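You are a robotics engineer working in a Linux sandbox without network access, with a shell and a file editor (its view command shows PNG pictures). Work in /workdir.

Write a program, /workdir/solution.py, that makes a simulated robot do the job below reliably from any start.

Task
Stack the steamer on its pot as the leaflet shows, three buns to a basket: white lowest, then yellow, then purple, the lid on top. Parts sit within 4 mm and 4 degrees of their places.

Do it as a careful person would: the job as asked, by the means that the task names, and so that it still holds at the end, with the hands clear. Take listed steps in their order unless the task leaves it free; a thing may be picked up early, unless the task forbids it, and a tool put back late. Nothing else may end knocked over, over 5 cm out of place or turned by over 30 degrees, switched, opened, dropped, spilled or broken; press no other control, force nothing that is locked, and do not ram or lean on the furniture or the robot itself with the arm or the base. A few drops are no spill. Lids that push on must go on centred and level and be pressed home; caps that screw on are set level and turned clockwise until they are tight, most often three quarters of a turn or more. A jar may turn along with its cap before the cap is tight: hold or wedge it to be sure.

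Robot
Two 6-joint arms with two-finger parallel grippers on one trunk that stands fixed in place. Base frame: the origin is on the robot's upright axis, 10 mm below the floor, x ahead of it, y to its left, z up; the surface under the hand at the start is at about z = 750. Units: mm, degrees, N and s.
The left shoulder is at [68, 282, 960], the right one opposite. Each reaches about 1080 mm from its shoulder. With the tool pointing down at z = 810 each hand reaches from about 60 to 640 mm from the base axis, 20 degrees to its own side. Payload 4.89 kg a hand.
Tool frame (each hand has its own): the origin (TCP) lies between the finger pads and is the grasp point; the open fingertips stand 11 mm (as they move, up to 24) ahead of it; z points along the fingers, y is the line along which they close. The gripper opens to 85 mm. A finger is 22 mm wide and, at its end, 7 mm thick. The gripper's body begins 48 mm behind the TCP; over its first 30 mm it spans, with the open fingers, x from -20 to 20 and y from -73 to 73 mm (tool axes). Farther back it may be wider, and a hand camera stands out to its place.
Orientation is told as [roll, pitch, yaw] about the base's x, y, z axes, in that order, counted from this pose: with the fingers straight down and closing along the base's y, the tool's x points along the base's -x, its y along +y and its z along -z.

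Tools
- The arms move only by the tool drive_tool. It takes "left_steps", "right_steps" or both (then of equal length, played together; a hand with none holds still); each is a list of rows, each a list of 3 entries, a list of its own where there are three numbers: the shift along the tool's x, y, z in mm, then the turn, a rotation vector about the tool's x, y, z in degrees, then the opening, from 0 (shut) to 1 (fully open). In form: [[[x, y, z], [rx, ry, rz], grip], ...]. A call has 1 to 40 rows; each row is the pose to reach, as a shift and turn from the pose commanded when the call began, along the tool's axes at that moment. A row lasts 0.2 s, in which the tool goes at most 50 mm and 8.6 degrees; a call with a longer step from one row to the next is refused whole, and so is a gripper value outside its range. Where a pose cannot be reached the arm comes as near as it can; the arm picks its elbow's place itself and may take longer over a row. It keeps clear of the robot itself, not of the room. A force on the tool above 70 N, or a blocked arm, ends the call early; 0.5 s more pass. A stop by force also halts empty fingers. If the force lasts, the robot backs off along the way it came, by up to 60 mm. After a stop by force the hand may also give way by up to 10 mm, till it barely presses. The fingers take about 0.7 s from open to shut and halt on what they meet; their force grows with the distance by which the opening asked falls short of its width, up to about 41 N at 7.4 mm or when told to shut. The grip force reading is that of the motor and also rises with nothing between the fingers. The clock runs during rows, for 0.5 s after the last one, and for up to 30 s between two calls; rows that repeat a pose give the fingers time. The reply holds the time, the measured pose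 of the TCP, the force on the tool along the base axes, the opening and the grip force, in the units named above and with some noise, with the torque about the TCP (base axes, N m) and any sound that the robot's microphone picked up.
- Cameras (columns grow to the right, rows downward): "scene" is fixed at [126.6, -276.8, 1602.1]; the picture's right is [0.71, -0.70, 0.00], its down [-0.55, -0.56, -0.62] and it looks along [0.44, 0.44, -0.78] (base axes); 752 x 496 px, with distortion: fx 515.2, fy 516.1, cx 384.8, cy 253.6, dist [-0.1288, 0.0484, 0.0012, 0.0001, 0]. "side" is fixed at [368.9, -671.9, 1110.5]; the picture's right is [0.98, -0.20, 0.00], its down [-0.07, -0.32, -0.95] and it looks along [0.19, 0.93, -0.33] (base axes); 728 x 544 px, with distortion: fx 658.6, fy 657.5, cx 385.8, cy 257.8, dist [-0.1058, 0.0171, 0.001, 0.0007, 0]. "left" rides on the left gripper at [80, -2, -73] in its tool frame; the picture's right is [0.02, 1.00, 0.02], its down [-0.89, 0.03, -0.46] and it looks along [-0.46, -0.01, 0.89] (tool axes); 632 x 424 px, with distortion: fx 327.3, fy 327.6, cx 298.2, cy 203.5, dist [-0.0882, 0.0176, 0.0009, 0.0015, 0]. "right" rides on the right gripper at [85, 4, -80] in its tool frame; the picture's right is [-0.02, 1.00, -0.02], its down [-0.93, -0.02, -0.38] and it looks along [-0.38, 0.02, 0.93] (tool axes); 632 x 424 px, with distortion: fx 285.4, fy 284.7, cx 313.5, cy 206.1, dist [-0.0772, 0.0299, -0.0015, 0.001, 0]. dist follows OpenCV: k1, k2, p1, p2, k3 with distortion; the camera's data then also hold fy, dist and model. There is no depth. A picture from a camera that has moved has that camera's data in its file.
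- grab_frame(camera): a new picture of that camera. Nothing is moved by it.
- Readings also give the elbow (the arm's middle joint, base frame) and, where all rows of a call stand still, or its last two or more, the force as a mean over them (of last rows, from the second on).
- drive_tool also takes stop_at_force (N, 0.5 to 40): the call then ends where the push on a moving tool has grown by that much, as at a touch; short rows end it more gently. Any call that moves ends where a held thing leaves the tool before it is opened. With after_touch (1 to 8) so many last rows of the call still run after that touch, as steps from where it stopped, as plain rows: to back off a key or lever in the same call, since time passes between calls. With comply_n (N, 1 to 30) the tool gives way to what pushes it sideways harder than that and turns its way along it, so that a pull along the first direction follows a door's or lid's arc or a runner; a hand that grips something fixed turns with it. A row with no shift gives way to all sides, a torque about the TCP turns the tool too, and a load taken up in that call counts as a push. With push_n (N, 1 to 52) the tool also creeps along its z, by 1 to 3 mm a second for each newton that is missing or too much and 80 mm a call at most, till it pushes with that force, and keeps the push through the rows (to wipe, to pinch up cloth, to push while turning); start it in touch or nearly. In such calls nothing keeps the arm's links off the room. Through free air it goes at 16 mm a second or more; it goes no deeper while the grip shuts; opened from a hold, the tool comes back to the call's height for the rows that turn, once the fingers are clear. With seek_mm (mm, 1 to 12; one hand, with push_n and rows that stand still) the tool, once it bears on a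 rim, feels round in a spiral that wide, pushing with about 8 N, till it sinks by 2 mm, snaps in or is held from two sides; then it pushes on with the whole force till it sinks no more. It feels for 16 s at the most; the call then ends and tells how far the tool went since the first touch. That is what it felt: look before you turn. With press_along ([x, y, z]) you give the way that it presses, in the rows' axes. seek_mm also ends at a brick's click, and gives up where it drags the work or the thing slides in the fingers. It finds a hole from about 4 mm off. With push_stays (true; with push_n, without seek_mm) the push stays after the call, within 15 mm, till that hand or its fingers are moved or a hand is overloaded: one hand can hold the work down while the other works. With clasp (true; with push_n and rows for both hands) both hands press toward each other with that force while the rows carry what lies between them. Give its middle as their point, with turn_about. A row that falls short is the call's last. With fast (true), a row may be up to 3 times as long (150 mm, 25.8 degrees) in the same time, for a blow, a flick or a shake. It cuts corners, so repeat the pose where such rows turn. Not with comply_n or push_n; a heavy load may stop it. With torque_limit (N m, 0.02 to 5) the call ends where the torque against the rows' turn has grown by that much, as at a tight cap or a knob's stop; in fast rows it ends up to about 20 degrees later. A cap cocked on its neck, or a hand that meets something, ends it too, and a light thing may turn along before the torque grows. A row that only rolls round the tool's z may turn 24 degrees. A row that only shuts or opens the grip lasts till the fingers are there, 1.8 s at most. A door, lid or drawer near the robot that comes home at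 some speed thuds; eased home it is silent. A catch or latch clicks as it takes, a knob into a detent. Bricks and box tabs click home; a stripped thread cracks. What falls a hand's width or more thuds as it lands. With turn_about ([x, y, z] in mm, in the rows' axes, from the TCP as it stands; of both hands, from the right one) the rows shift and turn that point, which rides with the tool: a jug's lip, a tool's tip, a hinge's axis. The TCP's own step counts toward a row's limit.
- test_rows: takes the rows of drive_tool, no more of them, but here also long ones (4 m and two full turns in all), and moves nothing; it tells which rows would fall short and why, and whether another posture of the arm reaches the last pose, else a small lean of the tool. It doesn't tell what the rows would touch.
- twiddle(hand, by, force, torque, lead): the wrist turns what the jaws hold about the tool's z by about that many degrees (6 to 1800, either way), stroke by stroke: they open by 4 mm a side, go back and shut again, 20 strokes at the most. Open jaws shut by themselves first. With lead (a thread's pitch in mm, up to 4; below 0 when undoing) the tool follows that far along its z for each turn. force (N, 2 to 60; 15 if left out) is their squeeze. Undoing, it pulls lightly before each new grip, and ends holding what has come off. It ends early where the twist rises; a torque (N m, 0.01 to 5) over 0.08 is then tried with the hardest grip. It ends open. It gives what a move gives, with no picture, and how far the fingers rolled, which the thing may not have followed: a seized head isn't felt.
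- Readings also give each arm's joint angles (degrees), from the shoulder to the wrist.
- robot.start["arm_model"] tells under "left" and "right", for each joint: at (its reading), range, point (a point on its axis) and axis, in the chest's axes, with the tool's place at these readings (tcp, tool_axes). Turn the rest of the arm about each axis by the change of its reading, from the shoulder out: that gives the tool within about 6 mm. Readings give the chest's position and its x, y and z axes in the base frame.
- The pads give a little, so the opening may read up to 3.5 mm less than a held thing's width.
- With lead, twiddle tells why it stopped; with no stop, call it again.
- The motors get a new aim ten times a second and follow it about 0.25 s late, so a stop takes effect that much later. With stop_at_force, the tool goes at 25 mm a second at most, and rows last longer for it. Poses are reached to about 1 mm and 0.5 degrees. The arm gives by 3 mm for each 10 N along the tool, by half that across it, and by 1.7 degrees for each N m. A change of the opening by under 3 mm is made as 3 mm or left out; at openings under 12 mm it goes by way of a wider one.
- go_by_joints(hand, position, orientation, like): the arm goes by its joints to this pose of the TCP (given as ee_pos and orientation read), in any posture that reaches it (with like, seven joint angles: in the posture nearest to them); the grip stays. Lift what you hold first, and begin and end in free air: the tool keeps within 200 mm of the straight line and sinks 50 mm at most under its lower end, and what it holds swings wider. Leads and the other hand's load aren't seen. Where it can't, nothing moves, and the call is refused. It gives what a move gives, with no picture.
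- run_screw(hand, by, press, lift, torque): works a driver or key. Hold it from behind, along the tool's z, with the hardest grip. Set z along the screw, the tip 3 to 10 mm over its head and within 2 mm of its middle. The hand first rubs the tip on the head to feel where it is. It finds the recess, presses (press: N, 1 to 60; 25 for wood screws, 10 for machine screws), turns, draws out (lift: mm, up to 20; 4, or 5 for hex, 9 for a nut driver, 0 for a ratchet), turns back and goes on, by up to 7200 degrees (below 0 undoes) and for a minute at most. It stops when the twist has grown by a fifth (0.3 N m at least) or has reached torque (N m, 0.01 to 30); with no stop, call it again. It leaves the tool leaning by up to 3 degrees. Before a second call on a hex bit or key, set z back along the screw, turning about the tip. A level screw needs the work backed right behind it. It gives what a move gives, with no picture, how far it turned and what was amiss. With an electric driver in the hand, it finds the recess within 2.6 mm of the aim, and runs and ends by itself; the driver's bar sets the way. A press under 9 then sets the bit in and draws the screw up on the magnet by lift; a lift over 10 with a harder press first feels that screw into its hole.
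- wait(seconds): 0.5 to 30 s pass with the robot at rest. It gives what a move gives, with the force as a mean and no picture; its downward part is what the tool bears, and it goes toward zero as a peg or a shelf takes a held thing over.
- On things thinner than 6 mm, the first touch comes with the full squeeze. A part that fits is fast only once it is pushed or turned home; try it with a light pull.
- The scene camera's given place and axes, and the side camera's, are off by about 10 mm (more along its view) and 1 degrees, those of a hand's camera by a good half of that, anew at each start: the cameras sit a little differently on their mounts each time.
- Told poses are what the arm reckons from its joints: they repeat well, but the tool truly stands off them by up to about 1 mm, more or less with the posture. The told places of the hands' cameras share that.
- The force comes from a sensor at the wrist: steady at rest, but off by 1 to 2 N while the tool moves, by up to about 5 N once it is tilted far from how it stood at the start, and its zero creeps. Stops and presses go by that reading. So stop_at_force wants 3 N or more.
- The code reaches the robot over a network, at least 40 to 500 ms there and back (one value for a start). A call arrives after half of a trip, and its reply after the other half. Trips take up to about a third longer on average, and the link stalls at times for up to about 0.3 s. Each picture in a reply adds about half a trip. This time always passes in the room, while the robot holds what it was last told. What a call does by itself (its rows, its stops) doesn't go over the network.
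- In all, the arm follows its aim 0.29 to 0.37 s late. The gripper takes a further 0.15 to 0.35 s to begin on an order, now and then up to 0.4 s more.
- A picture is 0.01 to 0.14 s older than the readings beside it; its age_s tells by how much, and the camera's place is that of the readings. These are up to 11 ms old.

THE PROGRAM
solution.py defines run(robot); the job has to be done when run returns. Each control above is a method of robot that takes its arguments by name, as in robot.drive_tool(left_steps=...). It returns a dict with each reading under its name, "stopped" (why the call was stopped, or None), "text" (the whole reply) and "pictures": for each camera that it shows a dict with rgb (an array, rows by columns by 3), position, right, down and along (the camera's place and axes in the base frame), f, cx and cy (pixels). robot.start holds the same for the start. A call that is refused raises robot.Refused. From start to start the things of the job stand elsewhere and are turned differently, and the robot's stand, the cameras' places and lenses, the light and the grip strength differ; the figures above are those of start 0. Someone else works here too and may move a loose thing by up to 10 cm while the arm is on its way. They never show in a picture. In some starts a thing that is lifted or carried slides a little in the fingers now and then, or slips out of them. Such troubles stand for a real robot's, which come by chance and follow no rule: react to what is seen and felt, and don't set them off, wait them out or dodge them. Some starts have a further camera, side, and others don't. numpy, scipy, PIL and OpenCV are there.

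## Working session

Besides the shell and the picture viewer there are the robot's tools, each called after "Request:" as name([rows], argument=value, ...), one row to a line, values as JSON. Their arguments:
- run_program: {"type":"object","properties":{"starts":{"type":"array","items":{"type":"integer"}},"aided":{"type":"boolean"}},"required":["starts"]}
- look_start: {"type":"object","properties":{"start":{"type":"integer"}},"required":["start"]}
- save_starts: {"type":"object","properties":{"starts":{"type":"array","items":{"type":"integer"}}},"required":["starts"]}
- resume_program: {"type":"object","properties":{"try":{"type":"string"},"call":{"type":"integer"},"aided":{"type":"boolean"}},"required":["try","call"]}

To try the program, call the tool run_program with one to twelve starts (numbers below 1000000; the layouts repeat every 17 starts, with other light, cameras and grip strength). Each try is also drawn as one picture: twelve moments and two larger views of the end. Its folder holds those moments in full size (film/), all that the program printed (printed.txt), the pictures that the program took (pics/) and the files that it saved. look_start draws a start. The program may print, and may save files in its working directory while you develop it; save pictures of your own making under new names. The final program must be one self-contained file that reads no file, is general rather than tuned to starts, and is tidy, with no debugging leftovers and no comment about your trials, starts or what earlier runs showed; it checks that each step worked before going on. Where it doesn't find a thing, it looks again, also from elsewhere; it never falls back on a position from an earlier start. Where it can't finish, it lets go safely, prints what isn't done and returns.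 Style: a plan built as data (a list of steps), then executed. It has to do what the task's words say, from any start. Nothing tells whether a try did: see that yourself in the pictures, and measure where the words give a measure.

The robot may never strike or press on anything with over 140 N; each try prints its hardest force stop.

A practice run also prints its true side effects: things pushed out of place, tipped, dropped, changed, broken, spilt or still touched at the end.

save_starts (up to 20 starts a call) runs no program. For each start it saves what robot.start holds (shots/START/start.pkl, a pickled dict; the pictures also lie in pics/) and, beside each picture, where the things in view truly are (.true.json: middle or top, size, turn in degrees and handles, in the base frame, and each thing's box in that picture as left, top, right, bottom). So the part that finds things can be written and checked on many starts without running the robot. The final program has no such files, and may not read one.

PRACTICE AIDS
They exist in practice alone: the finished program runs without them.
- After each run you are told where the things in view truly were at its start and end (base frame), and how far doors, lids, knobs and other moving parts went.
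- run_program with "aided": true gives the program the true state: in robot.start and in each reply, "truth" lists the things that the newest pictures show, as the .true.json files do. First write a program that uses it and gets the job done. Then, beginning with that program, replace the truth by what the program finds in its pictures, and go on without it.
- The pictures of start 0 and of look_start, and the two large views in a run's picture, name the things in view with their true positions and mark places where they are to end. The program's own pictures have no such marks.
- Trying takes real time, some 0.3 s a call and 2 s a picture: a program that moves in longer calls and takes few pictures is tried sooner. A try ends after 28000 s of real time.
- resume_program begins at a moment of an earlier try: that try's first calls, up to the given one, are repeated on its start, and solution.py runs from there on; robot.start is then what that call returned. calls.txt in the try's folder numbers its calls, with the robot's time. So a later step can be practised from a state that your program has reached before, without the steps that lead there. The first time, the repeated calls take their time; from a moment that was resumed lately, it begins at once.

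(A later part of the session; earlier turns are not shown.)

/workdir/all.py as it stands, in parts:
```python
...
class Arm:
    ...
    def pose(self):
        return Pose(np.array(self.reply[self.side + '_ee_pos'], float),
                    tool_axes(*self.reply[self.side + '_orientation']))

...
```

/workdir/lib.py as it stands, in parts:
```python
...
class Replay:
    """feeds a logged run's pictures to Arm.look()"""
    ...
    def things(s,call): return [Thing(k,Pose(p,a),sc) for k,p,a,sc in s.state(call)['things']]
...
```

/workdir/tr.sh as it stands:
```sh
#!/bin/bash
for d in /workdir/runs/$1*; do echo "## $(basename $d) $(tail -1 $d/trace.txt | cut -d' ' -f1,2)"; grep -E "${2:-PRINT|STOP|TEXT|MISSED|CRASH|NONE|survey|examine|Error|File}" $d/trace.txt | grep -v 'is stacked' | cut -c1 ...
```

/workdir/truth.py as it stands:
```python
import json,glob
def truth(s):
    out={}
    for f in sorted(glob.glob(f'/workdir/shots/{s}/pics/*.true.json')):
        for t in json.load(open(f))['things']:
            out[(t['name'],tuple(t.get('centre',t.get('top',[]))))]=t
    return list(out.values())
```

Request:
run_program(starts=[205,320,325], aided=true)

```text
start 205: the program ran to its end; ended at 2775 s after 1227 calls; force stops 0; side effects: the hand isn't clear of bs basket2; picture: runs/028_start205/film.png
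truly, at the start (base frame, mm): steamer pot middle [668.0, 146.0, 775.0], turned -96.0 degrees; bamboo steamer basket middle [823.0, 314.0, 774.0], turned 15.0 degrees; frozen white bun middle [566.0, -158.0, 761.0], turned -10.0 degrees; frozen white bun middle [663.0, -49.0, 761.0], turned -51.0 degrees; frozen white bun middle [799.0, -90.0, 761.0], turned 135.0 degrees; bamboo steamer basket middle [682.0, 525.0, 774.0], turned -13.0 degrees; frozen yellow bun middle [648.0, -198.0, 761.0], turned 129.0 degrees; frozen yellow bun middle [683.0, 2.0, 761.0], turned 30.0 degrees; frozen yellow bun middle [798.0, 5.0, 761.0], turned 145.0 degrees; bamboo steamer basket middle [865.0, 503.0, 774.0], turned 125.0 degrees; frozen purple bun middle [550.0, -41.0, 761.0], turned 108.0 degrees; frozen purple bun middle [606.0, 44.0, 761.0], turned -144.0 degrees; frozen purple bun middle [780.0, -173.0, 761.0], turned 156.0 degrees; bamboo steamer lid middle [641.0, 353.0, 772.0], turned -156.0 degrees; green basket board middle [759.0, 416.0, 741.0], turned -102.0 degrees; green bun board middle [672.0, -90.0, 741.0], turned -95.0 degrees
truly, at the end (base frame, mm): steamer pot middle [668.0, 147.0, 775.0], turned -96.0 degrees; bamboo steamer basket middle [668.0, 148.0, 834.0], turned 84.0 degrees; frozen white bun middle [683.0, 117.0, 834.0], turned -110.0 degrees; frozen white bun middle [634.0, 152.0, 834.0], turned -32.0 degrees; frozen white bun middle [688.0, 177.0, 834.0], turned 54.0 degrees; bamboo steamer basket middle [668.0, 150.0, 885.0], turned -96.0 degrees; frozen yellow bun middle [634.0, 153.0, 885.0], turned 48.0 degrees; frozen yellow bun middle [686.0, 178.0, 885.0], turned -78.0 degrees; frozen yellow bun middle [682.0, 119.0, 885.0], turned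 153.0 degrees; bamboo steamer basket middle [669.0, 152.0, 935.0], turned 84.0 degrees; frozen purple bun middle [684.0, 122.0, 935.0], turned 83.0 degrees; frozen purple bun middle [616.0, 61.0, 757.0], turned -143.0 degrees; frozen purple bun middle [635.0, 156.0, 935.0], turned 163.0 degrees; bamboo steamer lid middle [641.0, 353.0, 772.0], turned -156.0 degrees; green bun board middle [672.0, -90.0, 741.0], turned -95.0 degrees; tea towel middle [704.0, -337.0, 762.0], its own corners [[686.0, -259.0, 738.0], [635.0, -328.0, 749.0], [750.0, -400.0, 760.0], [698.0, -391.0, 806.0]], 15% lying open

start 320: the program ran to its end; ended at 2271 s after 1022 calls; force stops 0; side effects: bs basket0 on the floor; picture: runs/028_start320/film.png
truly, at the start (base frame, mm): steamer pot middle [727.0, 154.0, 776.0], turned -83.0 degrees; bamboo steamer basket middle [636.0, 562.0, 775.0], turned 25.0 degrees; frozen white bun middle [733.0, -174.0, 761.0], turned 62.0 degrees; frozen white bun middle [808.0, -70.0, 761.0], turned 92.0 degrees; frozen white bun middle [670.0, -152.0, 761.0], turned -109.0 degrees; bamboo steamer basket middle [894.0, 627.0, 775.0], turned 23.0 degrees; frozen yellow bun middle [669.0, -95.0, 761.0], turned 54.0 degrees; frozen yellow bun middle [734.0, -106.0, 761.0], turned 8.0 degrees; frozen yellow bun middle [869.0, -182.0, 761.0], turned -141.0 degrees; bamboo steamer basket middle [888.0, 356.0, 775.0], turned -24.0 degrees; frozen purple bun middle [745.0, 15.0, 761.0], turned -130.0 degrees; frozen purple bun middle [692.0, -41.0, 761.0], turned -39.0 degrees; frozen purple bun middle [894.0, 37.0, 753.0], turned -126.0 degrees; bamboo steamer lid middle [694.0, 380.0, 773.0], turned -114.0 degrees; green bun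 board middle [759.0, -89.0, 740.0], turned -90.0 degrees; tea towel middle [802.0, -322.0, 761.0], its own corners [[778.0, -245.0, 737.0], [733.0, -318.0, 748.0], [853.0, -381.0, 759.0], [800.0, -376.0, 805.0]], 15% lying open
truly, at the end (base frame, mm): steamer pot middle [727.0, 154.0, 776.0], turned -83.0 degrees; bamboo steamer basket middle [425.0, -412.0, 27.0], turned -173.0 degrees; frozen white bun middle [749.0, 125.0, 839.0], turned -50.0 degrees; frozen white bun middle [690.0, 150.0, 839.0], turned 27.0 degrees; frozen white bun middle [742.0, 189.0, 839.0], turned -102.0 degrees; bamboo steamer basket middle [728.0, 154.0, 893.0], turned 96.0 degrees; frozen yellow bun middle [744.0, 189.0, 893.0], turned 106.0 degrees; frozen yellow bun middle [691.0, 150.0, 893.0], turned 94.0 degrees; frozen yellow bun middle [751.0, 124.0, 893.0], turned 15.0 degrees; bamboo steamer basket middle [727.0, 154.0, 839.0], turned -84.0 degrees; frozen purple bun middle [812.0, 60.0, 753.0], turned -80.0 degrees; frozen purple bun middle [692.0, -41.0, 761.0], turned -39.0 degrees; frozen purple bun middle [896.0, 40.0, 753.0], turned -122.0 degrees; bamboo steamer lid middle [694.0, 381.0, 773.0], turned -114.0 degrees; tea towel middle [802.0, -322.0, 761.0], its own corners [[778.0, -245.0, 737.0], [733.0, -318.0, 748.0], [853.0, -381.0, 759.0], [800.0, -376.0, 805.0]], 15% lying open; green bun board middle [759.0, -89.0, 740.0], turned -90.0 degrees

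start 325: the program ran to its end; ended at 2363 s after 1180 calls; force stops 0; side effects: none; picture: runs/028_start325/film.png
truly, at the start (base frame, mm): steamer pot middle [811.0, 59.0, 777.0], turned -115.0 degrees; bamboo steamer basket middle [1104.0, 265.0, 777.0], turned 166.0 degrees; frozen white bun middle [688.0, -18.0, 762.0], turned -9.0 degrees; frozen white bun middle [711.0, -315.0, 762.0], turned -120.0 degrees; frozen white bun middle [762.0, -224.0, 762.0], turned 23.0 degrees; bamboo steamer basket middle [989.0, 394.0, 777.0], turned -32.0 degrees; frozen yellow bun middle [606.0, -228.0, 762.0], turned 146.0 degrees; frozen yellow bun middle [556.0, -127.0, 762.0], turned -176.0 degrees; frozen yellow bun middle [787.0, -129.0, 762.0], turned -71.0 degrees; bamboo steamer basket middle [860.0, 264.0, 777.0], turned 26.0 degrees; frozen purple bun middle [518.0, -194.0, 762.0], turned -138.0 degrees; frozen purple bun middle [676.0, -133.0, 762.0], turned 151.0 degrees; frozen purple bun middle [733.0, -91.0, 762.0], turned -112.0 degrees; bamboo steamer lid middle [1007.0, 129.0, 775.0], turned 133.0 degrees; tea towel middle [586.0, -391.0, 764.0], its own corners [[609.0, -314.0, 740.0], [531.0, -349.0, 751.0], [596.0, -469.0, 762.0], [555.0, -435.0, 808.0]], 15% lying open; green bun board middle [678.0, -161.0, 743.0], turned -128.0 degrees
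truly, at the end (base frame, mm): steamer pot middle [811.0, 58.0, 777.0], turned -115.0 degrees; bamboo steamer basket middle [811.0, 59.0, 936.0], turned 63.0 degrees; frozen white bun middle [814.0, 24.0, 836.0], turned -27.0 degrees; frozen white bun middle [840.0, 79.0, 836.0], turned 177.0 degrees; frozen white bun middle [779.0, 74.0, 836.0], turned 171.0 degrees; bamboo steamer basket middle [811.0, 58.0, 886.0], turned -115.0 degrees; frozen yellow bun middle [839.0, 78.0, 886.0], turned -93.0 degrees; frozen yellow bun middle [815.0, 24.0, 886.0], turned -142.0 degrees; frozen yellow bun middle [780.0, 72.0, 886.0], turned 134.0 degrees; bamboo steamer basket middle [811.0, 59.0, 836.0], turned 65.0 degrees; frozen purple bun middle [839.0, 78.0, 936.0], turned -60.0 degrees; frozen purple bun middle [813.0, 24.0, 936.0], turned -69.0 degrees; frozen purple bun middle [780.0, 74.0, 936.0], turned 135.0 degrees; bamboo steamer lid middle [1203.0, 170.0, 783.0], turned 175.0 degrees; green bun board middle [680.0, -163.0, 743.0], turned -129.0 degrees; bun steamer leaflet middle [987.0, -215.0, 872.0], turned -128.0 degrees
```

```bash
cd /workdir && ./tr.sh 028 'PRINT|STOP|MISSED|CRASH' 110 60 | grep -v -E ': dropped' | cut -d' ' -f1,3- | head -90
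```

```text
## 1227 2775s
67 PRINT DROP basket 162 72
132 PRINT DROP white 134 176
195 PRINT DROP white 185 58
338 PRINT DROP basket 161 270
403 PRINT DROP yellow 235 28
436 MISSED yellow [15.3 11.6 -0.9] 0.95  | err [ 0.2  0.1 -0.1] tilt 0.0/0
475 PRINT DROP yellow 223 154
587 PRINT DROP purple 285 134
679 PRINT purple bun in basket 3: the part met something on the way down
790 PRINT purple bun in basket 3: the part met something on the way down
851 PRINT purple bun in basket 3: the part met something on the way down
912 PRINT purple bun in basket 3: the part met something on the way down
973 PRINT purple bun in basket 3: the part met something on the way down
1034 PRINT purple bun in basket 3: the part met something on the way down
1095 PRINT purple bun in basket 3: the part met something on the way down
1156 PRINT purple bun in basket 3: the part met something on the way down
1217 PRINT purple bun in basket 3: the part met something on the way down
1227 PRINT Not done: purple bun in basket 3, lid on tier 4
## 1022 2271s
66 PRINT DROP basket 180 147
131 PRINT DROP white 187 121
191 PRINT DROP white 113 242
337 PRINT DROP basket 254 55
402 PRINT DROP yellow 261 132
473 PRINT DROP yellow 262 64
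644 PRINT basket on tier 3: the part was not seen
678 PRINT basket on tier 3: the part was not seen
712 PRINT basket on tier 3: the part was not seen
746 PRINT basket on tier 3: the part was not seen
780 PRINT basket on tier 3: the part was not seen
814 PRINT basket on tier 3: the part was not seen
848 PRINT basket on tier 3: the part was not seen
882 PRINT basket on tier 3: the part was not seen
916 PRINT basket on tier 3: the part was not seen
950 PRINT basket on tier 3: the part was not seen
984 PRINT basket on tier 3: the part was not seen
1018 PRINT basket on tier 3: the part was not seen
1022 PRINT Not done: basket on tier 3, purple bun in basket 3, purple bun in basket 3, purple bun in bas
## 1180 2363s
68 PRINT DROP basket 161 86
133 PRINT DROP white 182 29
195 PRINT DROP white 183 144
310 PRINT DROP basket 162 328
374 PRINT DROP yellow 233 88
445 PRINT DROP yellow 134 148
565 PRINT DROP purple 183 194
617 MISSED purple [-2.6 -1.9 -0. ] 0.98  | err [ 0.3  0.6 -0. ] tilt 0.0/0
802 PRINT DROP lid 332 9
836 PRINT lid on tier 4: no hand can get at the part
870 PRINT lid on tier 4: the part was not seen
904 PRINT lid on tier 4: no hand can get at the part
938 PRINT lid on tier 4: no hand can get at the part
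972 PRINT lid on tier 4: no hand can get at the part
1006 PRINT lid on tier 4: no hand can get at the part
1040 PRINT lid on tier 4: no hand can get at the part
1074 PRINT lid on tier 4: no hand can get at the part
1108 PRINT lid on tier 4: no hand can get at the part
1142 PRINT lid on tier 4: no hand can get at the part
1176 PRINT lid on tier 4: no hand can get at the part
1180 PRINT Not done: lid on tier 4
```

```bash
cd /workdir && awk '$1>=545 && $1<=590' runs/028_start205/trace.txt | grep -E 'basket|hold|feel' | cut -c1-130; echo; awk '$1>=740 && $1<=800' runs/028_start205/trace.txt | grep -v aside | cut -c1-130; python3 - <<'EOF'
from lib import *
R=Replay('028_start205'); last=None
for k in sorted(R.states):
    p=R.things(k)[0].pose.pos.round(0)[:2].tolist()
    if p!=last: print(k,p,end=' ')
    last=p
EOF
```

```text
546 1192s feel False [0.  0.6 0.3] [-0.3 -0.1  0.5]
548 1197s feel True [ 0.1 -0.3  8.6] [-0.4 -0.3  1.6]
555 1211s  again basket [ 0.2 -0.2  0.6] 0.81 | err [0.1 0.2 0.5] tilt 0.4/0 yaw -0.2
555 1211s sits basket [ 0.2 -0.2  0.6] 0.81 0.84 | err [0.1 0.2 0.5] tilt 0.4/0 yaw -0.2
555 1211s ==  basket on tier 3 0.00
557 1216s  again basket [-0.6 -0.2  0.6] 0.79 | err [-0.3  0.2  1.1] tilt 0.2/0 yaw -0.0
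559 1221s feel False [-0.1 -0.8 -0.1] [-0.1  0.9  0.7]
564 1237s hold [ 0.2 -0.9 -1.6] [-0.7 -0.2  0.3] 0.94 | err [-0.4 -0.2  1.1] tilt 0.5/1 yaw -0.2
565 1237s  again basket [ 0.3  0.1 -1.9] 0.84 | err [ 0.5  0.3 -1.4] tilt 0.3/0 yaw 0.3
567 1242s feel False [-0.3 -0.1  0.3] [ 1.3 -0.3  0. ]
568 1242s hold [-0.1  0.4  0.3] [-0.3 -0.  -0. ] 0.93 | err [0.1 0.1 1.6] tilt 0.2/0 yaw -0.2
570 1247s feel True [-0.2  0.   9.1] [-1.   0.   0.8]
576 1257s  again basket [1.7 0.7 0.3] 0.76 | err [-0.2 -0.1  1. ] tilt 0.6/0 yaw 0.4
576 1257s sits basket [1.7 0.7 0.3] 0.76 0.38 | err [-0.2 -0.1  1. ] tilt 0.6/0 yaw 0.4
576 1257s ==  purple bun in basket 3 150
581 1271s feel False [-0.4  0.7 -0.5] [-0.3 -0.3 -0.3]
587 1286s PRINT purple bun in basket 3: dropped

740 1628s feel False [0.2 0.6 0.3] [-0.3  0.3  0.5]
742 1633s feel True [0.2 0.1 9.6] [0.  0.3 0.7]
743 1635s grip 48.70 49.20 0.10 [ 0.3 -0.1 -1. ]
749 1647s  again basket [-0.2  0.   0.3] 0.88 | err [ 0.6  0.4 -0.1] tilt 0.2/0 yaw 0.7
749 1647s sits basket [-0.2  0.   0.3] 0.88 0.74 | err [ 0.6  0.4 -0.1] tilt 0.2/0 yaw 0.7
749 1647s sits purple [ 0.5  0.1 -0.2] 0.98  | err [ 0.4 -0.5 -0.3] tilt 0.0/0
749 1647s sits purple [-0.2 -0.4  0.4] 0.90  | err [-0.2 -0.4  0.4] tilt 0.0/0
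749 1647s ==  purple bun in basket 3 30
749 1647s examine purple [617.  62. 753.] 0.77
757 1667s examined purple [617.  62. 753.] 0.94 | err [ 0.5  0.4 -0.1] tilt 19.2/17
757 1667s choose [688. 176. 931.] right 47 [   0.   20. -126.] [  0.  20. 114.]
760 1679s  again purple [ 0.3  0.1 -0.1] 0.86 | err [ 0.3 -0.5 -0.2] tilt 0.0/0
760 1679s approach [688.3 176.5 930.9] | err [ 0.3 -0.5 -0.2] tilt 0.0/0
762 1685s feel False [-0.2 -0.2  0.2] [0.5 0.  0.5]
763 1687s grip 0.00 40.70 24.70 [ 0.  -0.4  0.1]
768 1702s hold [0.6 0.2 0.1] [0. 0. 0.] 0.79 | err [ 0.5 -0.1 -0.1] tilt 0.3/0
768 1702s  again basket [ 0.1 -0.1 -0. ] 0.88 | err [ 0.7  0.3 -0.1] tilt 0.1/0 yaw 0.7
770 1707s feel False [0.3 0.4 0.1] [ 0.6  0.  -0.1]
772 1712s feel True [0.5 0.3 8.9] [0.5 0.3 0.9]
773 1714s grip 48.70 49.20 0.00 [ 0.1 -0.3 -1.2]
778 1724s  again basket [-0.1  0.   0.1] 0.88 | err [0.6 0.3 0.1] tilt 0.2/0 yaw 0.2
778 1724s sits basket [-0.1  0.   0.1] 0.88 0.25 | err [0.6 0.3 0.1] tilt 0.2/0 yaw 0.2
778 1724s sits purple [ 1.1  0.6 -0.4] 0.89  | err [ 0.8  0.2 -0.4] tilt 0.0/0
778 1724s sits purple [ 0.1 -0.2 -0.3] 0.80  | err [ 0.1 -0.2 -0.3] tilt 0.0/0
778 1724s ==  purple bun in basket 3 150
778 1724s choose [617.  62. 753.] left 506 [-13. -26.  52.] [   0.  -42. -126.]
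781 1733s  again purple [-0.2  0.   0.4] 0.93 | err [0.3 0.4 0.2] tilt 19.2/17
781 1733s approach [617.1  62.2 753.6] | err [0.3 0.4 0.2] tilt 19.2/17
783 1738s feel False [ 0.2 -0.1 -0.3] [-0.5 -0.4  0.3]
784 1741s grip 0.00 40.70 24.90 [ 0.6 -0.2 -0.2]
788 1755s hold [ 0.1 -0.3  0.4] [-0. -0.  0.] 0.92 | err [ 0.3 -0.1  0.3] tilt 0.1/2
788 1755s  again basket [ 0.1  1.  -0.1] 0.82 | err [0.7 1.3 0. ] tilt 0.1/0 yaw -1.1
790 1760s feel True [-0.1 -0.1  5.1] [ 0.6 -0.1  0.2]
790 1760s PRINT purple bun in basket 3: the part met something on the way down
791 1761s grip 85.00 85.10 0.00 [-0.1  0.2 -0.3]
795 1778s feel False [ 0.3 -0.1  0.2] [ 0.6 -0.3 -0.5]
796 1781s feel True [-0.1 -0.2 24.7] [-0.7  0.2  1.8]
797 1783s grip 48.70 48.50 0.10 [-0.3 -0.5 -0.6]
799 1787s grip 56.50 57.00 0.10 [-0.1 -0.2 -0.1]
54 [668.0, 146.0] 58 [668.0, 145.0] 97 [669.0, 146.0] 101 [668.0, 146.0] 466 [667.0, 145.0] 715 [667.0, 146.0] 826 [667.0, 148.0] 887 [668.0, 149.0] 948 [668.0, 150.0] 1070 [668.0, 151.0] 1131 [669.0, 151.0] 
```

```bash
cd /workdir && ls && wc -l src/*.py && cat src/k_job.py
```

```text
acc.py
all.py
ba0.py
base0.py
cal0.py
cam0.py
dev_collect.py
dev_drop.py
dev_exp.py
dev_exp2.py
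dev_lid.py
dev_model.py
dev_rec.py
dev_room.py
dev_trace.py
dev_two.py
e1.py
e2.py
e3.py
e4.py
e5.py
e6.py
e7.py
e8.py
ed.py
lc.py
lib.py
lint.py
lm.py
mk.sh
mkmodel.py
mkres.py
mont.py
pics
room.py
runs
shots
solution.py
src
src_bak1
src_bak2
src_bak3
src_bak4
start0
t1.py
t10.py
t11.py
t12.py
t13.py
t13b.py
t14.py
t15.py
t16.py
t17.py
t18.py
t19.py
t2.py
t20.py
t21.py
t22.py
t23.py
t24.py
t25.py
t26.py
t27.py
t28.py
t29.py
t3.py
t30.py
t31.py
t32.py
t33.py
t34.py
t35.py
t36.py
t37.py
t38.py
t39.py
t4.py
t40.py
t41.py
t42.py
t43.py
t44.py
t45.py
t46.py
t47.py
t48.py
t49.py
t5.py
t50.py
t51.py
t52.py
t53.py
t54.py
t55.py
t56.py
t57.py
t58.py
t59.py
t6.py
t7.py
t8.py
t9.py
tr.sh
tri.py
truth.py
v
   21 src/a_head.py
   38 src/b_const.py
  118 src/c_geom.py
  133 src/d_view.py
  140 src/e_shapes.py
  184 src/f_fit.py
  105 src/f_know.py
  175 src/g_arm.py
  165 src/h_space.py
  532 src/k_job.py
 1611 total

# ---------------------------------------------------------------- the job

class Job:
    """What is known about the table, and the actions that change it."""

    def __init__(self, robot):
        self.arms = {side: Arm(robot, side) for side in ('right', 'left')}
        self.table = ROUGH_TABLE
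        self.pot = None
        self.tiers = 0           # how many baskets, and the lid, lie on the pot
        self.sway = np.zeros(3)  # how far the top tier stands off the pot's axis
        self.skew = 0.0          # how far it is turned against the pot
        self.done = set()        # the steps that pictures have confirmed
        self.judged = set()      # the slots that have been measured before
        self.loose = []          # the parts that are not in their places yet
        self.spots = None        # where the parts first stood: places that bear a thing and have room
        self.clutter = np.zeros((0, 3))
        self.fixtures = None     # the clutter as it was at first
        self.surveys = 0
        self.unsure = True
        self.inspector = None    # the arm whose camera last measured the stack
        self.origin = None       # where the held part was picked up

    # ------------------------------------------------------------ knowledge

    def target(self, step):
        """The step's part as it is to sit in the stack; a new tier goes on the pot's axis."""
        place = UP * (SEAT['pot'] + SEAT['basket'] * (step.tier - 1))
        if step.kind in BUNS:
            place = place + UP * BASKET_FLOOR + toward(step.slot) * SLOT_RADIUS
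        pose = self.pot.pose @ Pose(place * self.pot.scale, spin(UP * (self.skew if step.kind == 'lid' else step.slot)))
        return Thing(step.kind, pose.shifted(self.sway * (step.tier <= self.tiers)), self.pot.scale)

    @property
    def stack(self):
        return [self.pot] + [self.target(step) for step in self.done] if self.pot else []

    @property
    def summit(self):
        return self.target(COVERS[self.tiers - 1]) if self.tiers else self.pot

    @property
    def todo(self):
        return [step for step in PLAN if step not in self.done]

    @property
    def missing(self):
        return Counter(step.kind for step in self.todo) - Counter(t.kind for t in self.loose if not t.doubtful)

    def on_stack(self, thing):
        return apart(thing.middle, self.pot.middle) < self.pot.radius

    @property
    def obstacles(self):
        return Obstacles(self.stack + [t for t in self.loose if t.is_bun or not t.doubtful], self.clutter, self.table)

    def other(self, arm):
        return next(other for other in self.arms.values() if other is not arm)

    # ------------------------------------------------------------ getting about

    def travel(self, arm, goal, opening=None, watched=False):
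        """Take a hand to the goal; the other one makes way, or turns to watch the stack."""
        waypoints = self.obstacles.route(arm, goal)
        path = [pose for leg in zip([arm.pose] + waypoints, waypoints) for pose in arm.line(*leg)]
        swept = [np.concatenate(part) for part in zip(*(
            arm.spheres(pose, held=arm.held) for pose in path + [goal.raised(-80)]))]
        other = self.other(arm)
        if watched or sphere_gap(other.spheres(other.pose), swept) < 40:
            self.stand_aside(other, swept, watched)
        arm.move(*waypoints, opening=opening, pace=0.7 if arm.held else 1.0)

    def stand_aside(self, arm, swept, watching):
        options, obstacles = [], self.obstacles
        for x, y in itertools.product(range(380, 741, 60), range(70, 561, 70)):
            place = np.array([x, y * arm.outward, self.table + 320])
            pose, cost = Pose(place, FINGERS_DOWN), 0.0
            if watching:
                place[2] = np.clip(self.summit.top[2] + 160, place[2], self.table + HEADROOM)
                pose = Pose(place, tool_axes(0, -33, heading(self.pot.middle - place)))
                cost = 0.3 * abs(apart(self.pot.middle, place) - 220)
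            posture, spheres = arm.posture(pose), arm.spheres(pose)
            if posture.possible:
                gap = sphere_gap(spheres, swept)
                cost += crowding(np.r_[gap - 30, obstacles.gaps(*spheres)], 30) - 0.25 * min(gap, 160)
                options.append((cost + 0.7 * posture.exposure, pose))
        goal = min(options, key=lambda option: option[0])[1]
        arm.move(*obstacles.route(arm, goal), opening=FULL_OPENING)

    # ------------------------------------------------------------ looking

    def calibrate(self, arm):
        centre, views = np.array([525.0, -30.0, self.table]), []
        for angles, distance, offset in CALIBRATION_VIEWS:
            self.travel(arm, arm.aiming(centre + [*offset, 0], distance, tool_axes(*angles)), FULL_OPENING)
            views.append(arm.look())
        error, table, agreeing = calibrate(views, centre)
        if agreeing < 150:
            raise Setback(f'the {arm.side} camera saw too little of the table')
        arm.camera_error = error
        self.table = table if self.other(arm).camera_error is None else (table + self.table) / 2

    def survey(self):
        """Look over the whole table, each time from slightly other places, and find every part anew."""
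        offset = toward(137.5 * self.surveys) * [45, 25, 0] * min(self.surveys, 1)
        self.surveys += 1
        views, clouds = [], []
        for side, arm in self.arms.items():
            if arm.camera_error is None:
                self.calibrate(arm)
            for row in SURVEY_VIEWS[side]:
                for x, y, roll, pitch in row:
                    self.travel(arm, Pose(offset + [x, y, self.table + 345], tool_axes(roll, pitch, 0)), FULL_OPENING)
                    views.append(arm.look(self.other(arm)))
                clouds += [stereo_points(*pair) for pair in zip(views[-len(row):], views[1 - len(row):])]
        self.take_stock(views)
        cells = solid_cells(clouds)
        self.clutter = cells[(cells[:, 2] > self.table + 25) & (cells[:, 2] < self.table + 300)]
        for thing in self.stack + self.loose:
            if not thing.doubtful:
                self.explain_clutter(thing)
        if self.fixtures is None:
            self.fixtures = self.clutter
        self.find_fallen(views)
        self.unsure, self.inspector = False, None

    def find_fallen(self, views):
        """Fit a missing basket or lid to the largest heap of clutter that was not there at first."""
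        new = self.clutter[cdist(self.clutter, self.fixtures).min(1, initial=math.inf) > 25]
        for kind in self.missing:
            if kind not in BUNS and len(new) > 8:
                near = cdist(new, new) < 110
                heap = new[near[near.sum(1).argmax()]]
                guess = Thing(kind, Pose((heap.min(0) + heap.max(0)) / 2 - 50 * UP), self.pot.scale)
                self.adopt(confirmed(fit_any_way_up(guess, views), views))

    def adopt(self, thing):
        if thing is not None:
            self.loose = distinct(self.loose + [replace(thing, doubtful=False)])
            self.explain_clutter(thing)

    def explain_clutter(self, thing):
        """Drop the points of clutter that belong to a known part."""
        near = apart(self.clutter, thing.middle) < thing.radius
        self.clutter = self.clutter[~near & (thing.distances(self.clutter) > (15 if thing.is_bun else 30))]

    def take_stock(self, views):
        centre, half = np.array([750.0, 150.0, self.table]), 700
        if self.pot is None:
            pots = recognise('pot', views, centre, half, 1.0, growth=5)
            if not pots:
                raise Setback('the pot was not seen')
            parts = pots[:1] + recognise('basket', views, centre + 6 * UP, half, pots[0].scale, growth=3)
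            turn = spin(UP * 180 * (pots[0].pose.axes[0, 1] < 0))
            self.pot = replace(pots[0].turned(turn), scale=np.mean([part.scale for part in parts]))
        else:
            self.count_tiers(views)
        for view in views:
            view.hide(np.vstack([self.pot.shell(), self.summit.shell()]), 1)
        found = []
        for kind, needed in Counter(step.kind for step in self.todo).items():
            things = [thing for thing in recognise(kind, views, centre + 6 * UP, half, self.pot.scale, lenient=True)
                      if not self.on_stack(thing)]
            sure = [thing for thing in things if not thing.doubtful]
            found += sure if len(sure) >= needed else things
        if self.spots is None:
            self.loose = distinct(found)
            self.spots = np.array([thing.pose.pos for thing in [self.pot] + self.loose if not thing.doubtful])
        else:
            self.loose = [self.recall(thing) for thing in distinct(found)]

    def recall(self, thing):
        """A bun that has stayed in its place lies as it did; any other may have rolled over."""
        if not thing.is_bun:
            return thing
        return next((old for old in self.loose if old.kind == thing.kind and apart(old.middle, thing.middle) < 4),
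                    replace(thing, doubtful=True))

    def count_tiers(self, views):
        """Find the stack again; a part may have fallen onto it or off it."""
        before = self.tiers
        for self.tiers in range(min(before + 1, len(COVERS)), max(before - 2, -1), -1):
            seen = self.find_again(self.summit, views, 250) or self.find_askew(views)
            if seen is not None:
                self.done = {step for step in self.done if step.tier <= self.tiers}
                if lies_level(seen, self.summit):
                    self.follow_stack(seen)
                return
        self.tiers = before
        raise Setback('the stack was not seen')

    def find_again(self, thing, views, half=130):
        """The thing as the views show it, where it was or nearby; None if they do not."""
        again = confirmed(fit(thing, views, shift=4, rise=0.7 if thing.is_bun else 3), views, expected=True)
        found = [again] if again else self.strangers(thing, views, half)
        return next((new for new in found if abs(new.middle[2] - thing.middle[2]) < 16), None)

    def strangers(self, thing, views, half, lenient=False):
        """What the views show of a thing's kind round it, nearest first, without the other known parts."""
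        others = [t for t in self.stack + self.loose
                  if t.kind == thing.kind and not t.doubtful and apart(t.middle, thing.middle) > 5]
        found = recognise(thing.kind, views, thing.upright().pose.pos, half, thing.scale, lenient=lenient)
        return sorted((new for new in found if all(norm(new.middle - t.middle) > 15 for t in others)),
                      key=lambda new: apart(new.middle, thing.middle))

    def find_askew(self, views):
        """The topmost part, if it lies aslant on the stack."""
        seen = confirmed(fit_any_way_up(self.summit, views), views) if self.tiers else None
        if seen and self.on_stack(seen) and -14 < seen.middle[2] - self.summit.middle[2] - seen.tilt < 22:
            return seen
        return None

    def see_summit(self, views):
        seen = self.find_again(self.summit, views) or self.find_askew(views)
        if seen is None:
            raise Setback('the top of the stack was not seen')
        return seen

    def follow_stack(self, seen):
        """Bring the stack up to date from its topmost part. A small shift is play between the tiers."""
        shift = seen.middle - self.summit.middle
        if seen.kind == 'pot' or has_moved(seen, self.summit):
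            self.pot = self.pot.at(self.pot.pose.shifted(shift)).turned(spin(UP * misturn(seen, self.summit)))
        else:
            offset = self.sway + shift
            self.sway = unit(offset * [1, 1, 0]) * min(norm(offset[:2]), SEAT_PLAY)
            self.pot = self.pot.at(self.pot.pose.shifted(offset - self.sway))

    def overview(self, arm, thing):
        """Two views down onto a thing."""
        views, bearing = [], arm.posture(Pose(thing.top, FINGERS_DOWN)).bearing
        for roll in (-12, 12):
            poses = [arm.within_reach(arm.aiming(thing.top, 200, tool_axes(roll, pitch, bearing)))
                     for pitch in (12, 2, -8, -18)]
            goal = next((pose for pose in poses if arm.posture(pose).slack > 12), poses[-1])
            self.travel(arm, goal, FULL_OPENING)
            views.append(arm.look())
        return views

    def look_round(self, thing):
        """Close views of a thing, from as different sides as there is room for and a clear sight."""
        arm = self.arms['left' if thing.middle[1] > self.pot.middle[1] + 60 else 'right']
        bearing = arm.posture(Pose(thing.middle, FINGERS_DOWN)).bearing
        obstacles, rest, options, chosen, views = self.obstacles, self.obstacles.without(thing), [], [], []
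        open_air = np.linspace(arm.base, self.spots, 12)
        for turn, pitch, farther in itertools.product(range(-150, 151, 25), (-20, -6, 8, 22), (0, 60, 120)):
            pose = arm.aiming(thing.middle, 180 + thing.radius + farther, tool_axes(0, pitch, bearing + turn))
            posture, eye = arm.posture(pose), pose.place(arm.mount.pos)
            if posture.possible and obstacles.gaps(*arm.spheres(pose)).min() > 22:
                cost = (0.1 * abs(turn) + 0.15 * farther + 250 * rest.hidden_share(thing, eye)
                        + 0.3 * posture.exposure + max(apart(open_air, posture.joints[-1]).min() - 130, 0))
                if cost < 130:
                    options.append((cost, turn, eye - thing.middle, pose))
        while options and len(chosen) < 4:
            costs = [cost + sum(2 * max(55 - angle_between(sight, taken), 0) for _, _, taken, _ in chosen)
                     for cost, _, sight, _ in options]
            chosen.append(options.pop(np.argmin(costs)))
        for *_, pose in sorted(chosen, key=lambda option: option[1]):
            self.travel(arm, pose, FULL_OPENING)
            views.append(arm.look(self.other(arm)))
        return views

    def examine(self, thing):
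        """Settle whether a doubtful thing is a part, and how it lies."""
        views = self.look_round(thing)
        self.loose.remove(thing)
        if len(views) < 2:
            views += self.overview(self.arms['left' if thing.middle[1] > 0 else 'right'], thing)
        guesses = [thing] + self.strangers(thing, views, thing.radius + 70, lenient=True)[:1]
        best = max((fit_any_way_up(guess, views) for guess in guesses), key=lambda t: t.support)
        self.adopt(confirmed(best, views, expected=best.is_bun))

    def inspect(self, arm):
        """Look at the top tier, and count as done only what sits in its place."""
        views = self.overview(arm, self.summit)
        seen, self.inspector = self.see_summit(views), arm
        steps, buns = [step for step in PLAN if step.tier == self.tiers], []
        if seen.kind == 'basket':
            found = recognise(steps[-1].kind, views, seen.place(UP * BASKET_FLOOR), 90, seen.scale, lenient=True)
            buns = list(filter(self.on_stack, found))
        self.done -= set(steps)
        self.loose = [thing for thing in self.loose if not self.on_stack(thing)]
        if self.tiers and not is_seated(seen, self.summit):
            self.loose += [seen] + buns
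            return
        self.follow_stack(seen)
        self.skew = misturn(seen, self.pot)
        self.done.update(steps[:1])
        if buns:
            self.judge_buns(steps[1:], buns)

    def judge_buns(self, steps, buns):
        outside = sum(thing.kind == steps[0].kind and not thing.doubtful for thing in self.loose)
        for count, bun in enumerate(buns, outside):
            step = min(steps, key=lambda s: apart(bun.middle, self.target(s).middle))
            if bun.support > 0.55 and fills_slot(bun, self.target(step), 3.2 if step in self.judged else 2.6):
                self.done.add(step)
            elif not bun.doubtful or count < len(steps):
                astray = norm(bun.middle - self.target(step).middle) > 8
                self.loose.append(replace(bun, doubtful=bun.doubtful or astray))
            if not bun.doubtful:
                self.judged.add(step)

    # ------------------------------------------------------------ handling

    def parts_for(self, step):
        """The parts that a step can use. One that lies or leans on the stack comes before all others."""
        while True:
            things = [thing for thing in self.loose if thing.kind == step.kind]
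            things = [t for t in things if apart(t.middle, self.pot.middle) < self.pot.radius + t.radius - 12] or things
            if not things:
                raise Setback('the part was not seen')
            sure = [thing for thing in things if not thing.doubtful]
            if sure:
                return sorted(sure, key=lambda thing: apart(thing.middle, self.pot.middle))
            self.examine(max(things, key=lambda thing: thing.support))

    def choose(self, step):
        """The part to use for a step, and the grasp for it.

        A bun that is already in the basket is passed on to a slot that is hard to reach otherwise.
        One that lies upset, or whose slot another one blocks, is laid aside first.
        """
        sources = [(thing, None) for thing in self.parts_for(step)]
        if step.kind in BUNS and not any(thing.is_upset or self.on_stack(thing) for thing, _ in sources):
            sources += [(self.target(s), s) for s in PLAN[:PLAN.index(step)] if s.kind == step.kind]
        options, goal, obstacles = [], self.target(step), self.obstacles
        blocking = {t for t in self.loose if t.is_bun and goal.is_bun and goal.distances(t.shell()).min() < 4}
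        sides = ('right', 'left') if step.kind in BUNS else ('left', 'right')
        for side, (thing, vacated) in itertools.product(sides, sources):
            if thing.is_upset or blocking - {thing}:
                grasp = righting_grasp(self.arms[side], thing, self.spots, obstacles)
            else:
                grasp = best_grasp(self.arms[side], thing, goal.pose, obstacles)
            cost = grasp.cost + 15 * sides.index(side) + 40 * bool(vacated) + 150 * bool(blocking - {thing})
            options.append((cost, thing, vacated, grasp))
            if cost < 40:
                break
        cost, thing, vacated, grasp = min(options, key=lambda option: option[0])
        if cost > 1200:
            raise Setback('no hand can get at the part')
        if vacated:
            self.done.remove(vacated)
            self.loose.append(thing)
        return thing, grasp

    def approach(self, step):
        """Hover over a part for the step until a fresh picture agrees with the plan."""
        for _ in range(4):
            thing, grasp = self.choose(step)
            arm, handling = grasp.arm, HANDLING[step.kind]
            self.travel(arm, grasp.pick.raised(handling.hover), handling.width * thing.scale + handling.play)
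            views, largest = [arm.look()], 0.0
            hold = thing.pose.inverse() @ grasp.pick
            in_sight = self.obstacles.without(thing).hidden_share(thing, views[0].pos) < 0.2 or not thing.is_bun
            for near in self.loose:
                if near is thing or (not near.doubtful and near.distances(grasp.pick.pos[None])[0] < 60):
                    again = self.find_again(near, views)
                    if again is None and near is thing and in_sight:
                        raise Setback('the part is no longer where it was')
                    if again is not None:
                        change = norm(again.shell() - near.shell()).max()
                        near.pose, near.doubtful = again.pose, near.is_bun and change > 12
                        largest = max(largest, change)
            if largest < 7:
                return thing, replace(grasp, pick=thing.pose @ hold)
        raise Setback('the part does not stay in one place')

    def pick_up(self, thing, grasp):
        arm, handling = grasp.arm, HANDLING[thing.kind]
        arm.move(grasp.pick.raised(40), pace=0.5)
        if arm.feel(grasp.pick, 6.0):
            if arm.pose.pos[2] - grasp.pick.pos[2] > 4:
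                arm.failures.append(grasp.pick)
                raise Setback('the fingers met something on the way down')
            arm.move(arm.pose.raised(3))
        arm.grip(0.0)
        if not -4.5 - 10 * thing.is_upset < arm.opening - handling.width * thing.scale < 4.5:
            raise Setback(f'the fingers closed to {arm.opening:.0f} mm')
        arm.hold(thing)
        self.loose.remove(thing)
        self.origin = thing.pose
        if self.on_stack(thing) and thing.is_bun:
            inward = (self.summit.middle - thing.middle) * [1, 1, 0]
            under_rim = max(norm(inward) + thing.radius + 4 - MOUTH_RADIUS * thing.scale, 0)
            arm.move(arm.pose.shifted(under_rim * unit(inward) + 2 * UP), pace=0.15)
        elif self.on_stack(thing):
            self.tiers -= 1
        arm.move(arm.pose.raised(handling.hover), pace=0.4)

    def check_hold(self, arm):
        """Measure how the part sits in the fingers. Returns the view, with the part masked."""
        view, load = arm.look(), arm.load()
        if not has_part(arm):
            raise Setback('the part has left the fingers')
        if load.is_bun:
            steady, slid = fit(load, [view], 0.8, 0.8), fit(load, [view], 6, 6)
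            seen = slid if slid.support > max(steady.support + 0.2, 0.55) else steady
        else:
            seen = max(fit(load, [view], 2.5, 2.5, 2.5), fit(load, [view], 6, 6, 9), key=lambda t: t.support)
        if seen.support > (0.5 if load.is_bun else 0.6):
            arm.hold(confirmed(seen, [view], expected=True) or seen)
        elif not load.is_bun:
            raise Setback('the part was not seen in the fingers')
        view.hide(arm.load().shell())
        return view

    def set_down(self, step, grasp):
        arm, handling = grasp.arm, HANDLING[step.kind]
        covers, watcher = not arm.held.is_bun, self.other(arm)
        self.travel(arm, grasp.place.raised(handling.hover), watched=covers)
        view = self.check_hold(arm)
        seen = None if covers else self.find_again(self.summit, [view])
        if seen:
            self.follow_stack(seen)
        else:
            if not covers:
                self.stand_aside(watcher, arm.spheres(arm.pose), watching=True)
            seen = self.see_summit([watcher.look(arm)])
            if has_moved(seen, self.summit):
                self.follow_stack(seen)
        above = seating(arm, self.target(step).pose)
        if apart(above.pos, arm.pose.pos) > 15:
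            self.travel(arm, above.raised(handling.hover))
        arm.move(above.raised(handling.hover - 20), pace=0.5)
        if arm.feel(above.raised(14), 6.0):
            raise Setback('the part met something on the way down')
        if covers:
            self.check_hold(arm)
        seat = seating(arm, self.target(step).pose)
        arm.move(seat.raised(12), pace=0.3)
        if not arm.feel(seat.raised(-9), 4.0, pace=0.03):
            raise Setback('nothing bears the part')
        if arm.pose.pos[2] - seat.pos[2] > (5.5 if covers else 10):
            raise Setback('the part does not go home')
        self.tiers += covers
        self.release(arm)

    def lay_aside(self, arm, pose):
        """Lay the held part on the table, where it will be looked at again before it is used."""
        self.travel(arm, pose.raised(60))
        if not (arm.feel(pose.raised(15), 6.0) or arm.feel(pose.raised(-25), 4.0, pace=0.04)):
            raise Setback('nothing bears the part')
        self.loose.append(replace(arm.load(), doubtful=True))
        self.release(arm)

    def release(self, arm):
        handling = HANDLING[arm.held.kind]
        arm.grip(arm.opening + (RELEASE_PLAY + 1 if arm.held.is_bun else handling.play))
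        arm.held = None
        arm.move(arm.pose.raised(handling.hover), pace=0.4)

    def attempt(self, step):
        thing, grasp = self.approach(step)
        self.pick_up(thing, grasp)
        if grasp.aside:
            self.lay_aside(grasp.arm, grasp.place)
        else:
            self.set_down(step, grasp)
            self.inspect(grasp.arm)

    def advance(self):
        """Make sure of how things stand, then try the first step that is not done."""
        if self.unsure:
            self.free_hands()
            self.survey()
        if self.inspector is None or (self.todo[0] in COVERS and self.inspector.side != 'left'):
            self.inspect(self.arms['left'])
        if self.todo:
            self.attempt(self.todo[0])

    def free_hands(self):
        """Put back what is held, and lift the hands clear."""
        for arm in self.arms.values():
            if has_part(arm):
                self.lay_aside(arm, self.origin @ arm.held.pose.inverse())
            arm.held = None
            arm.grip(min(arm.opening + 8, FULL_OPENING))
            arm.move(arm.pose.raised(np.clip(self.table + 330 - arm.pose.pos[2], 0, 80)), pace=0.5)


def has_part(arm):
    return arm.held is not None and arm.opening > 0.5 * HANDLING[arm.held.kind].width


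def misturn(thing, target):
    return wrap(heading(thing.pose.axes[:, 0]) - heading(target.pose.axes[:, 0]), PERIOD[thing.kind])


def has_moved(thing, target):
    return apart(thing.middle, target.middle) > 6


def lies_level(thing, target):
    return thing.tilt < 1.8 and abs(thing.middle[2] - target.middle[2]) < 4.0


def is_seated(thing, target):
    """Whether a basket or lid has gone home. If it is level but far off, the whole stack was moved."""
    in_line = thing.kind == 'lid' or abs(misturn(thing, target)) < 2.5
    return lies_level(thing, target) and (in_line or has_moved(thing, target))


def fills_slot(bun, target, tolerance):
    return apart(bun.middle, target.middle) < tolerance and abs(bun.middle[2] - target.middle[2]) < 5.0


def seating(arm, goal):
    """The tool pose that sets the held thing level on the goal."""
    level = arm.load()
    if not level.is_bun:
        level = level.upright()
        level = level.turned(spin(-UP * misturn(level, level.at(goal))))
    return Pose(goal.pos, level.pose.axes) @ arm.held.pose.inverse()


def run(robot):
    job, tries = Job(robot), Counter()
    while job.todo and tries[job.todo[0]] < ATTEMPTS:
        step = job.todo[0]
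        tries[step] += 1
        try:
            job.advance()
        except Exception as trouble:
            print(f'{step}: {trouble}')
            job.unsure = True
    try:
        job.free_hands()
    except Exception as trouble:
        print(f'clearing the hands: {trouble}')
    print('Not done: ' + ', '.join(map(str, job.todo)) if job.todo else 'The steamer is stacked.')
```

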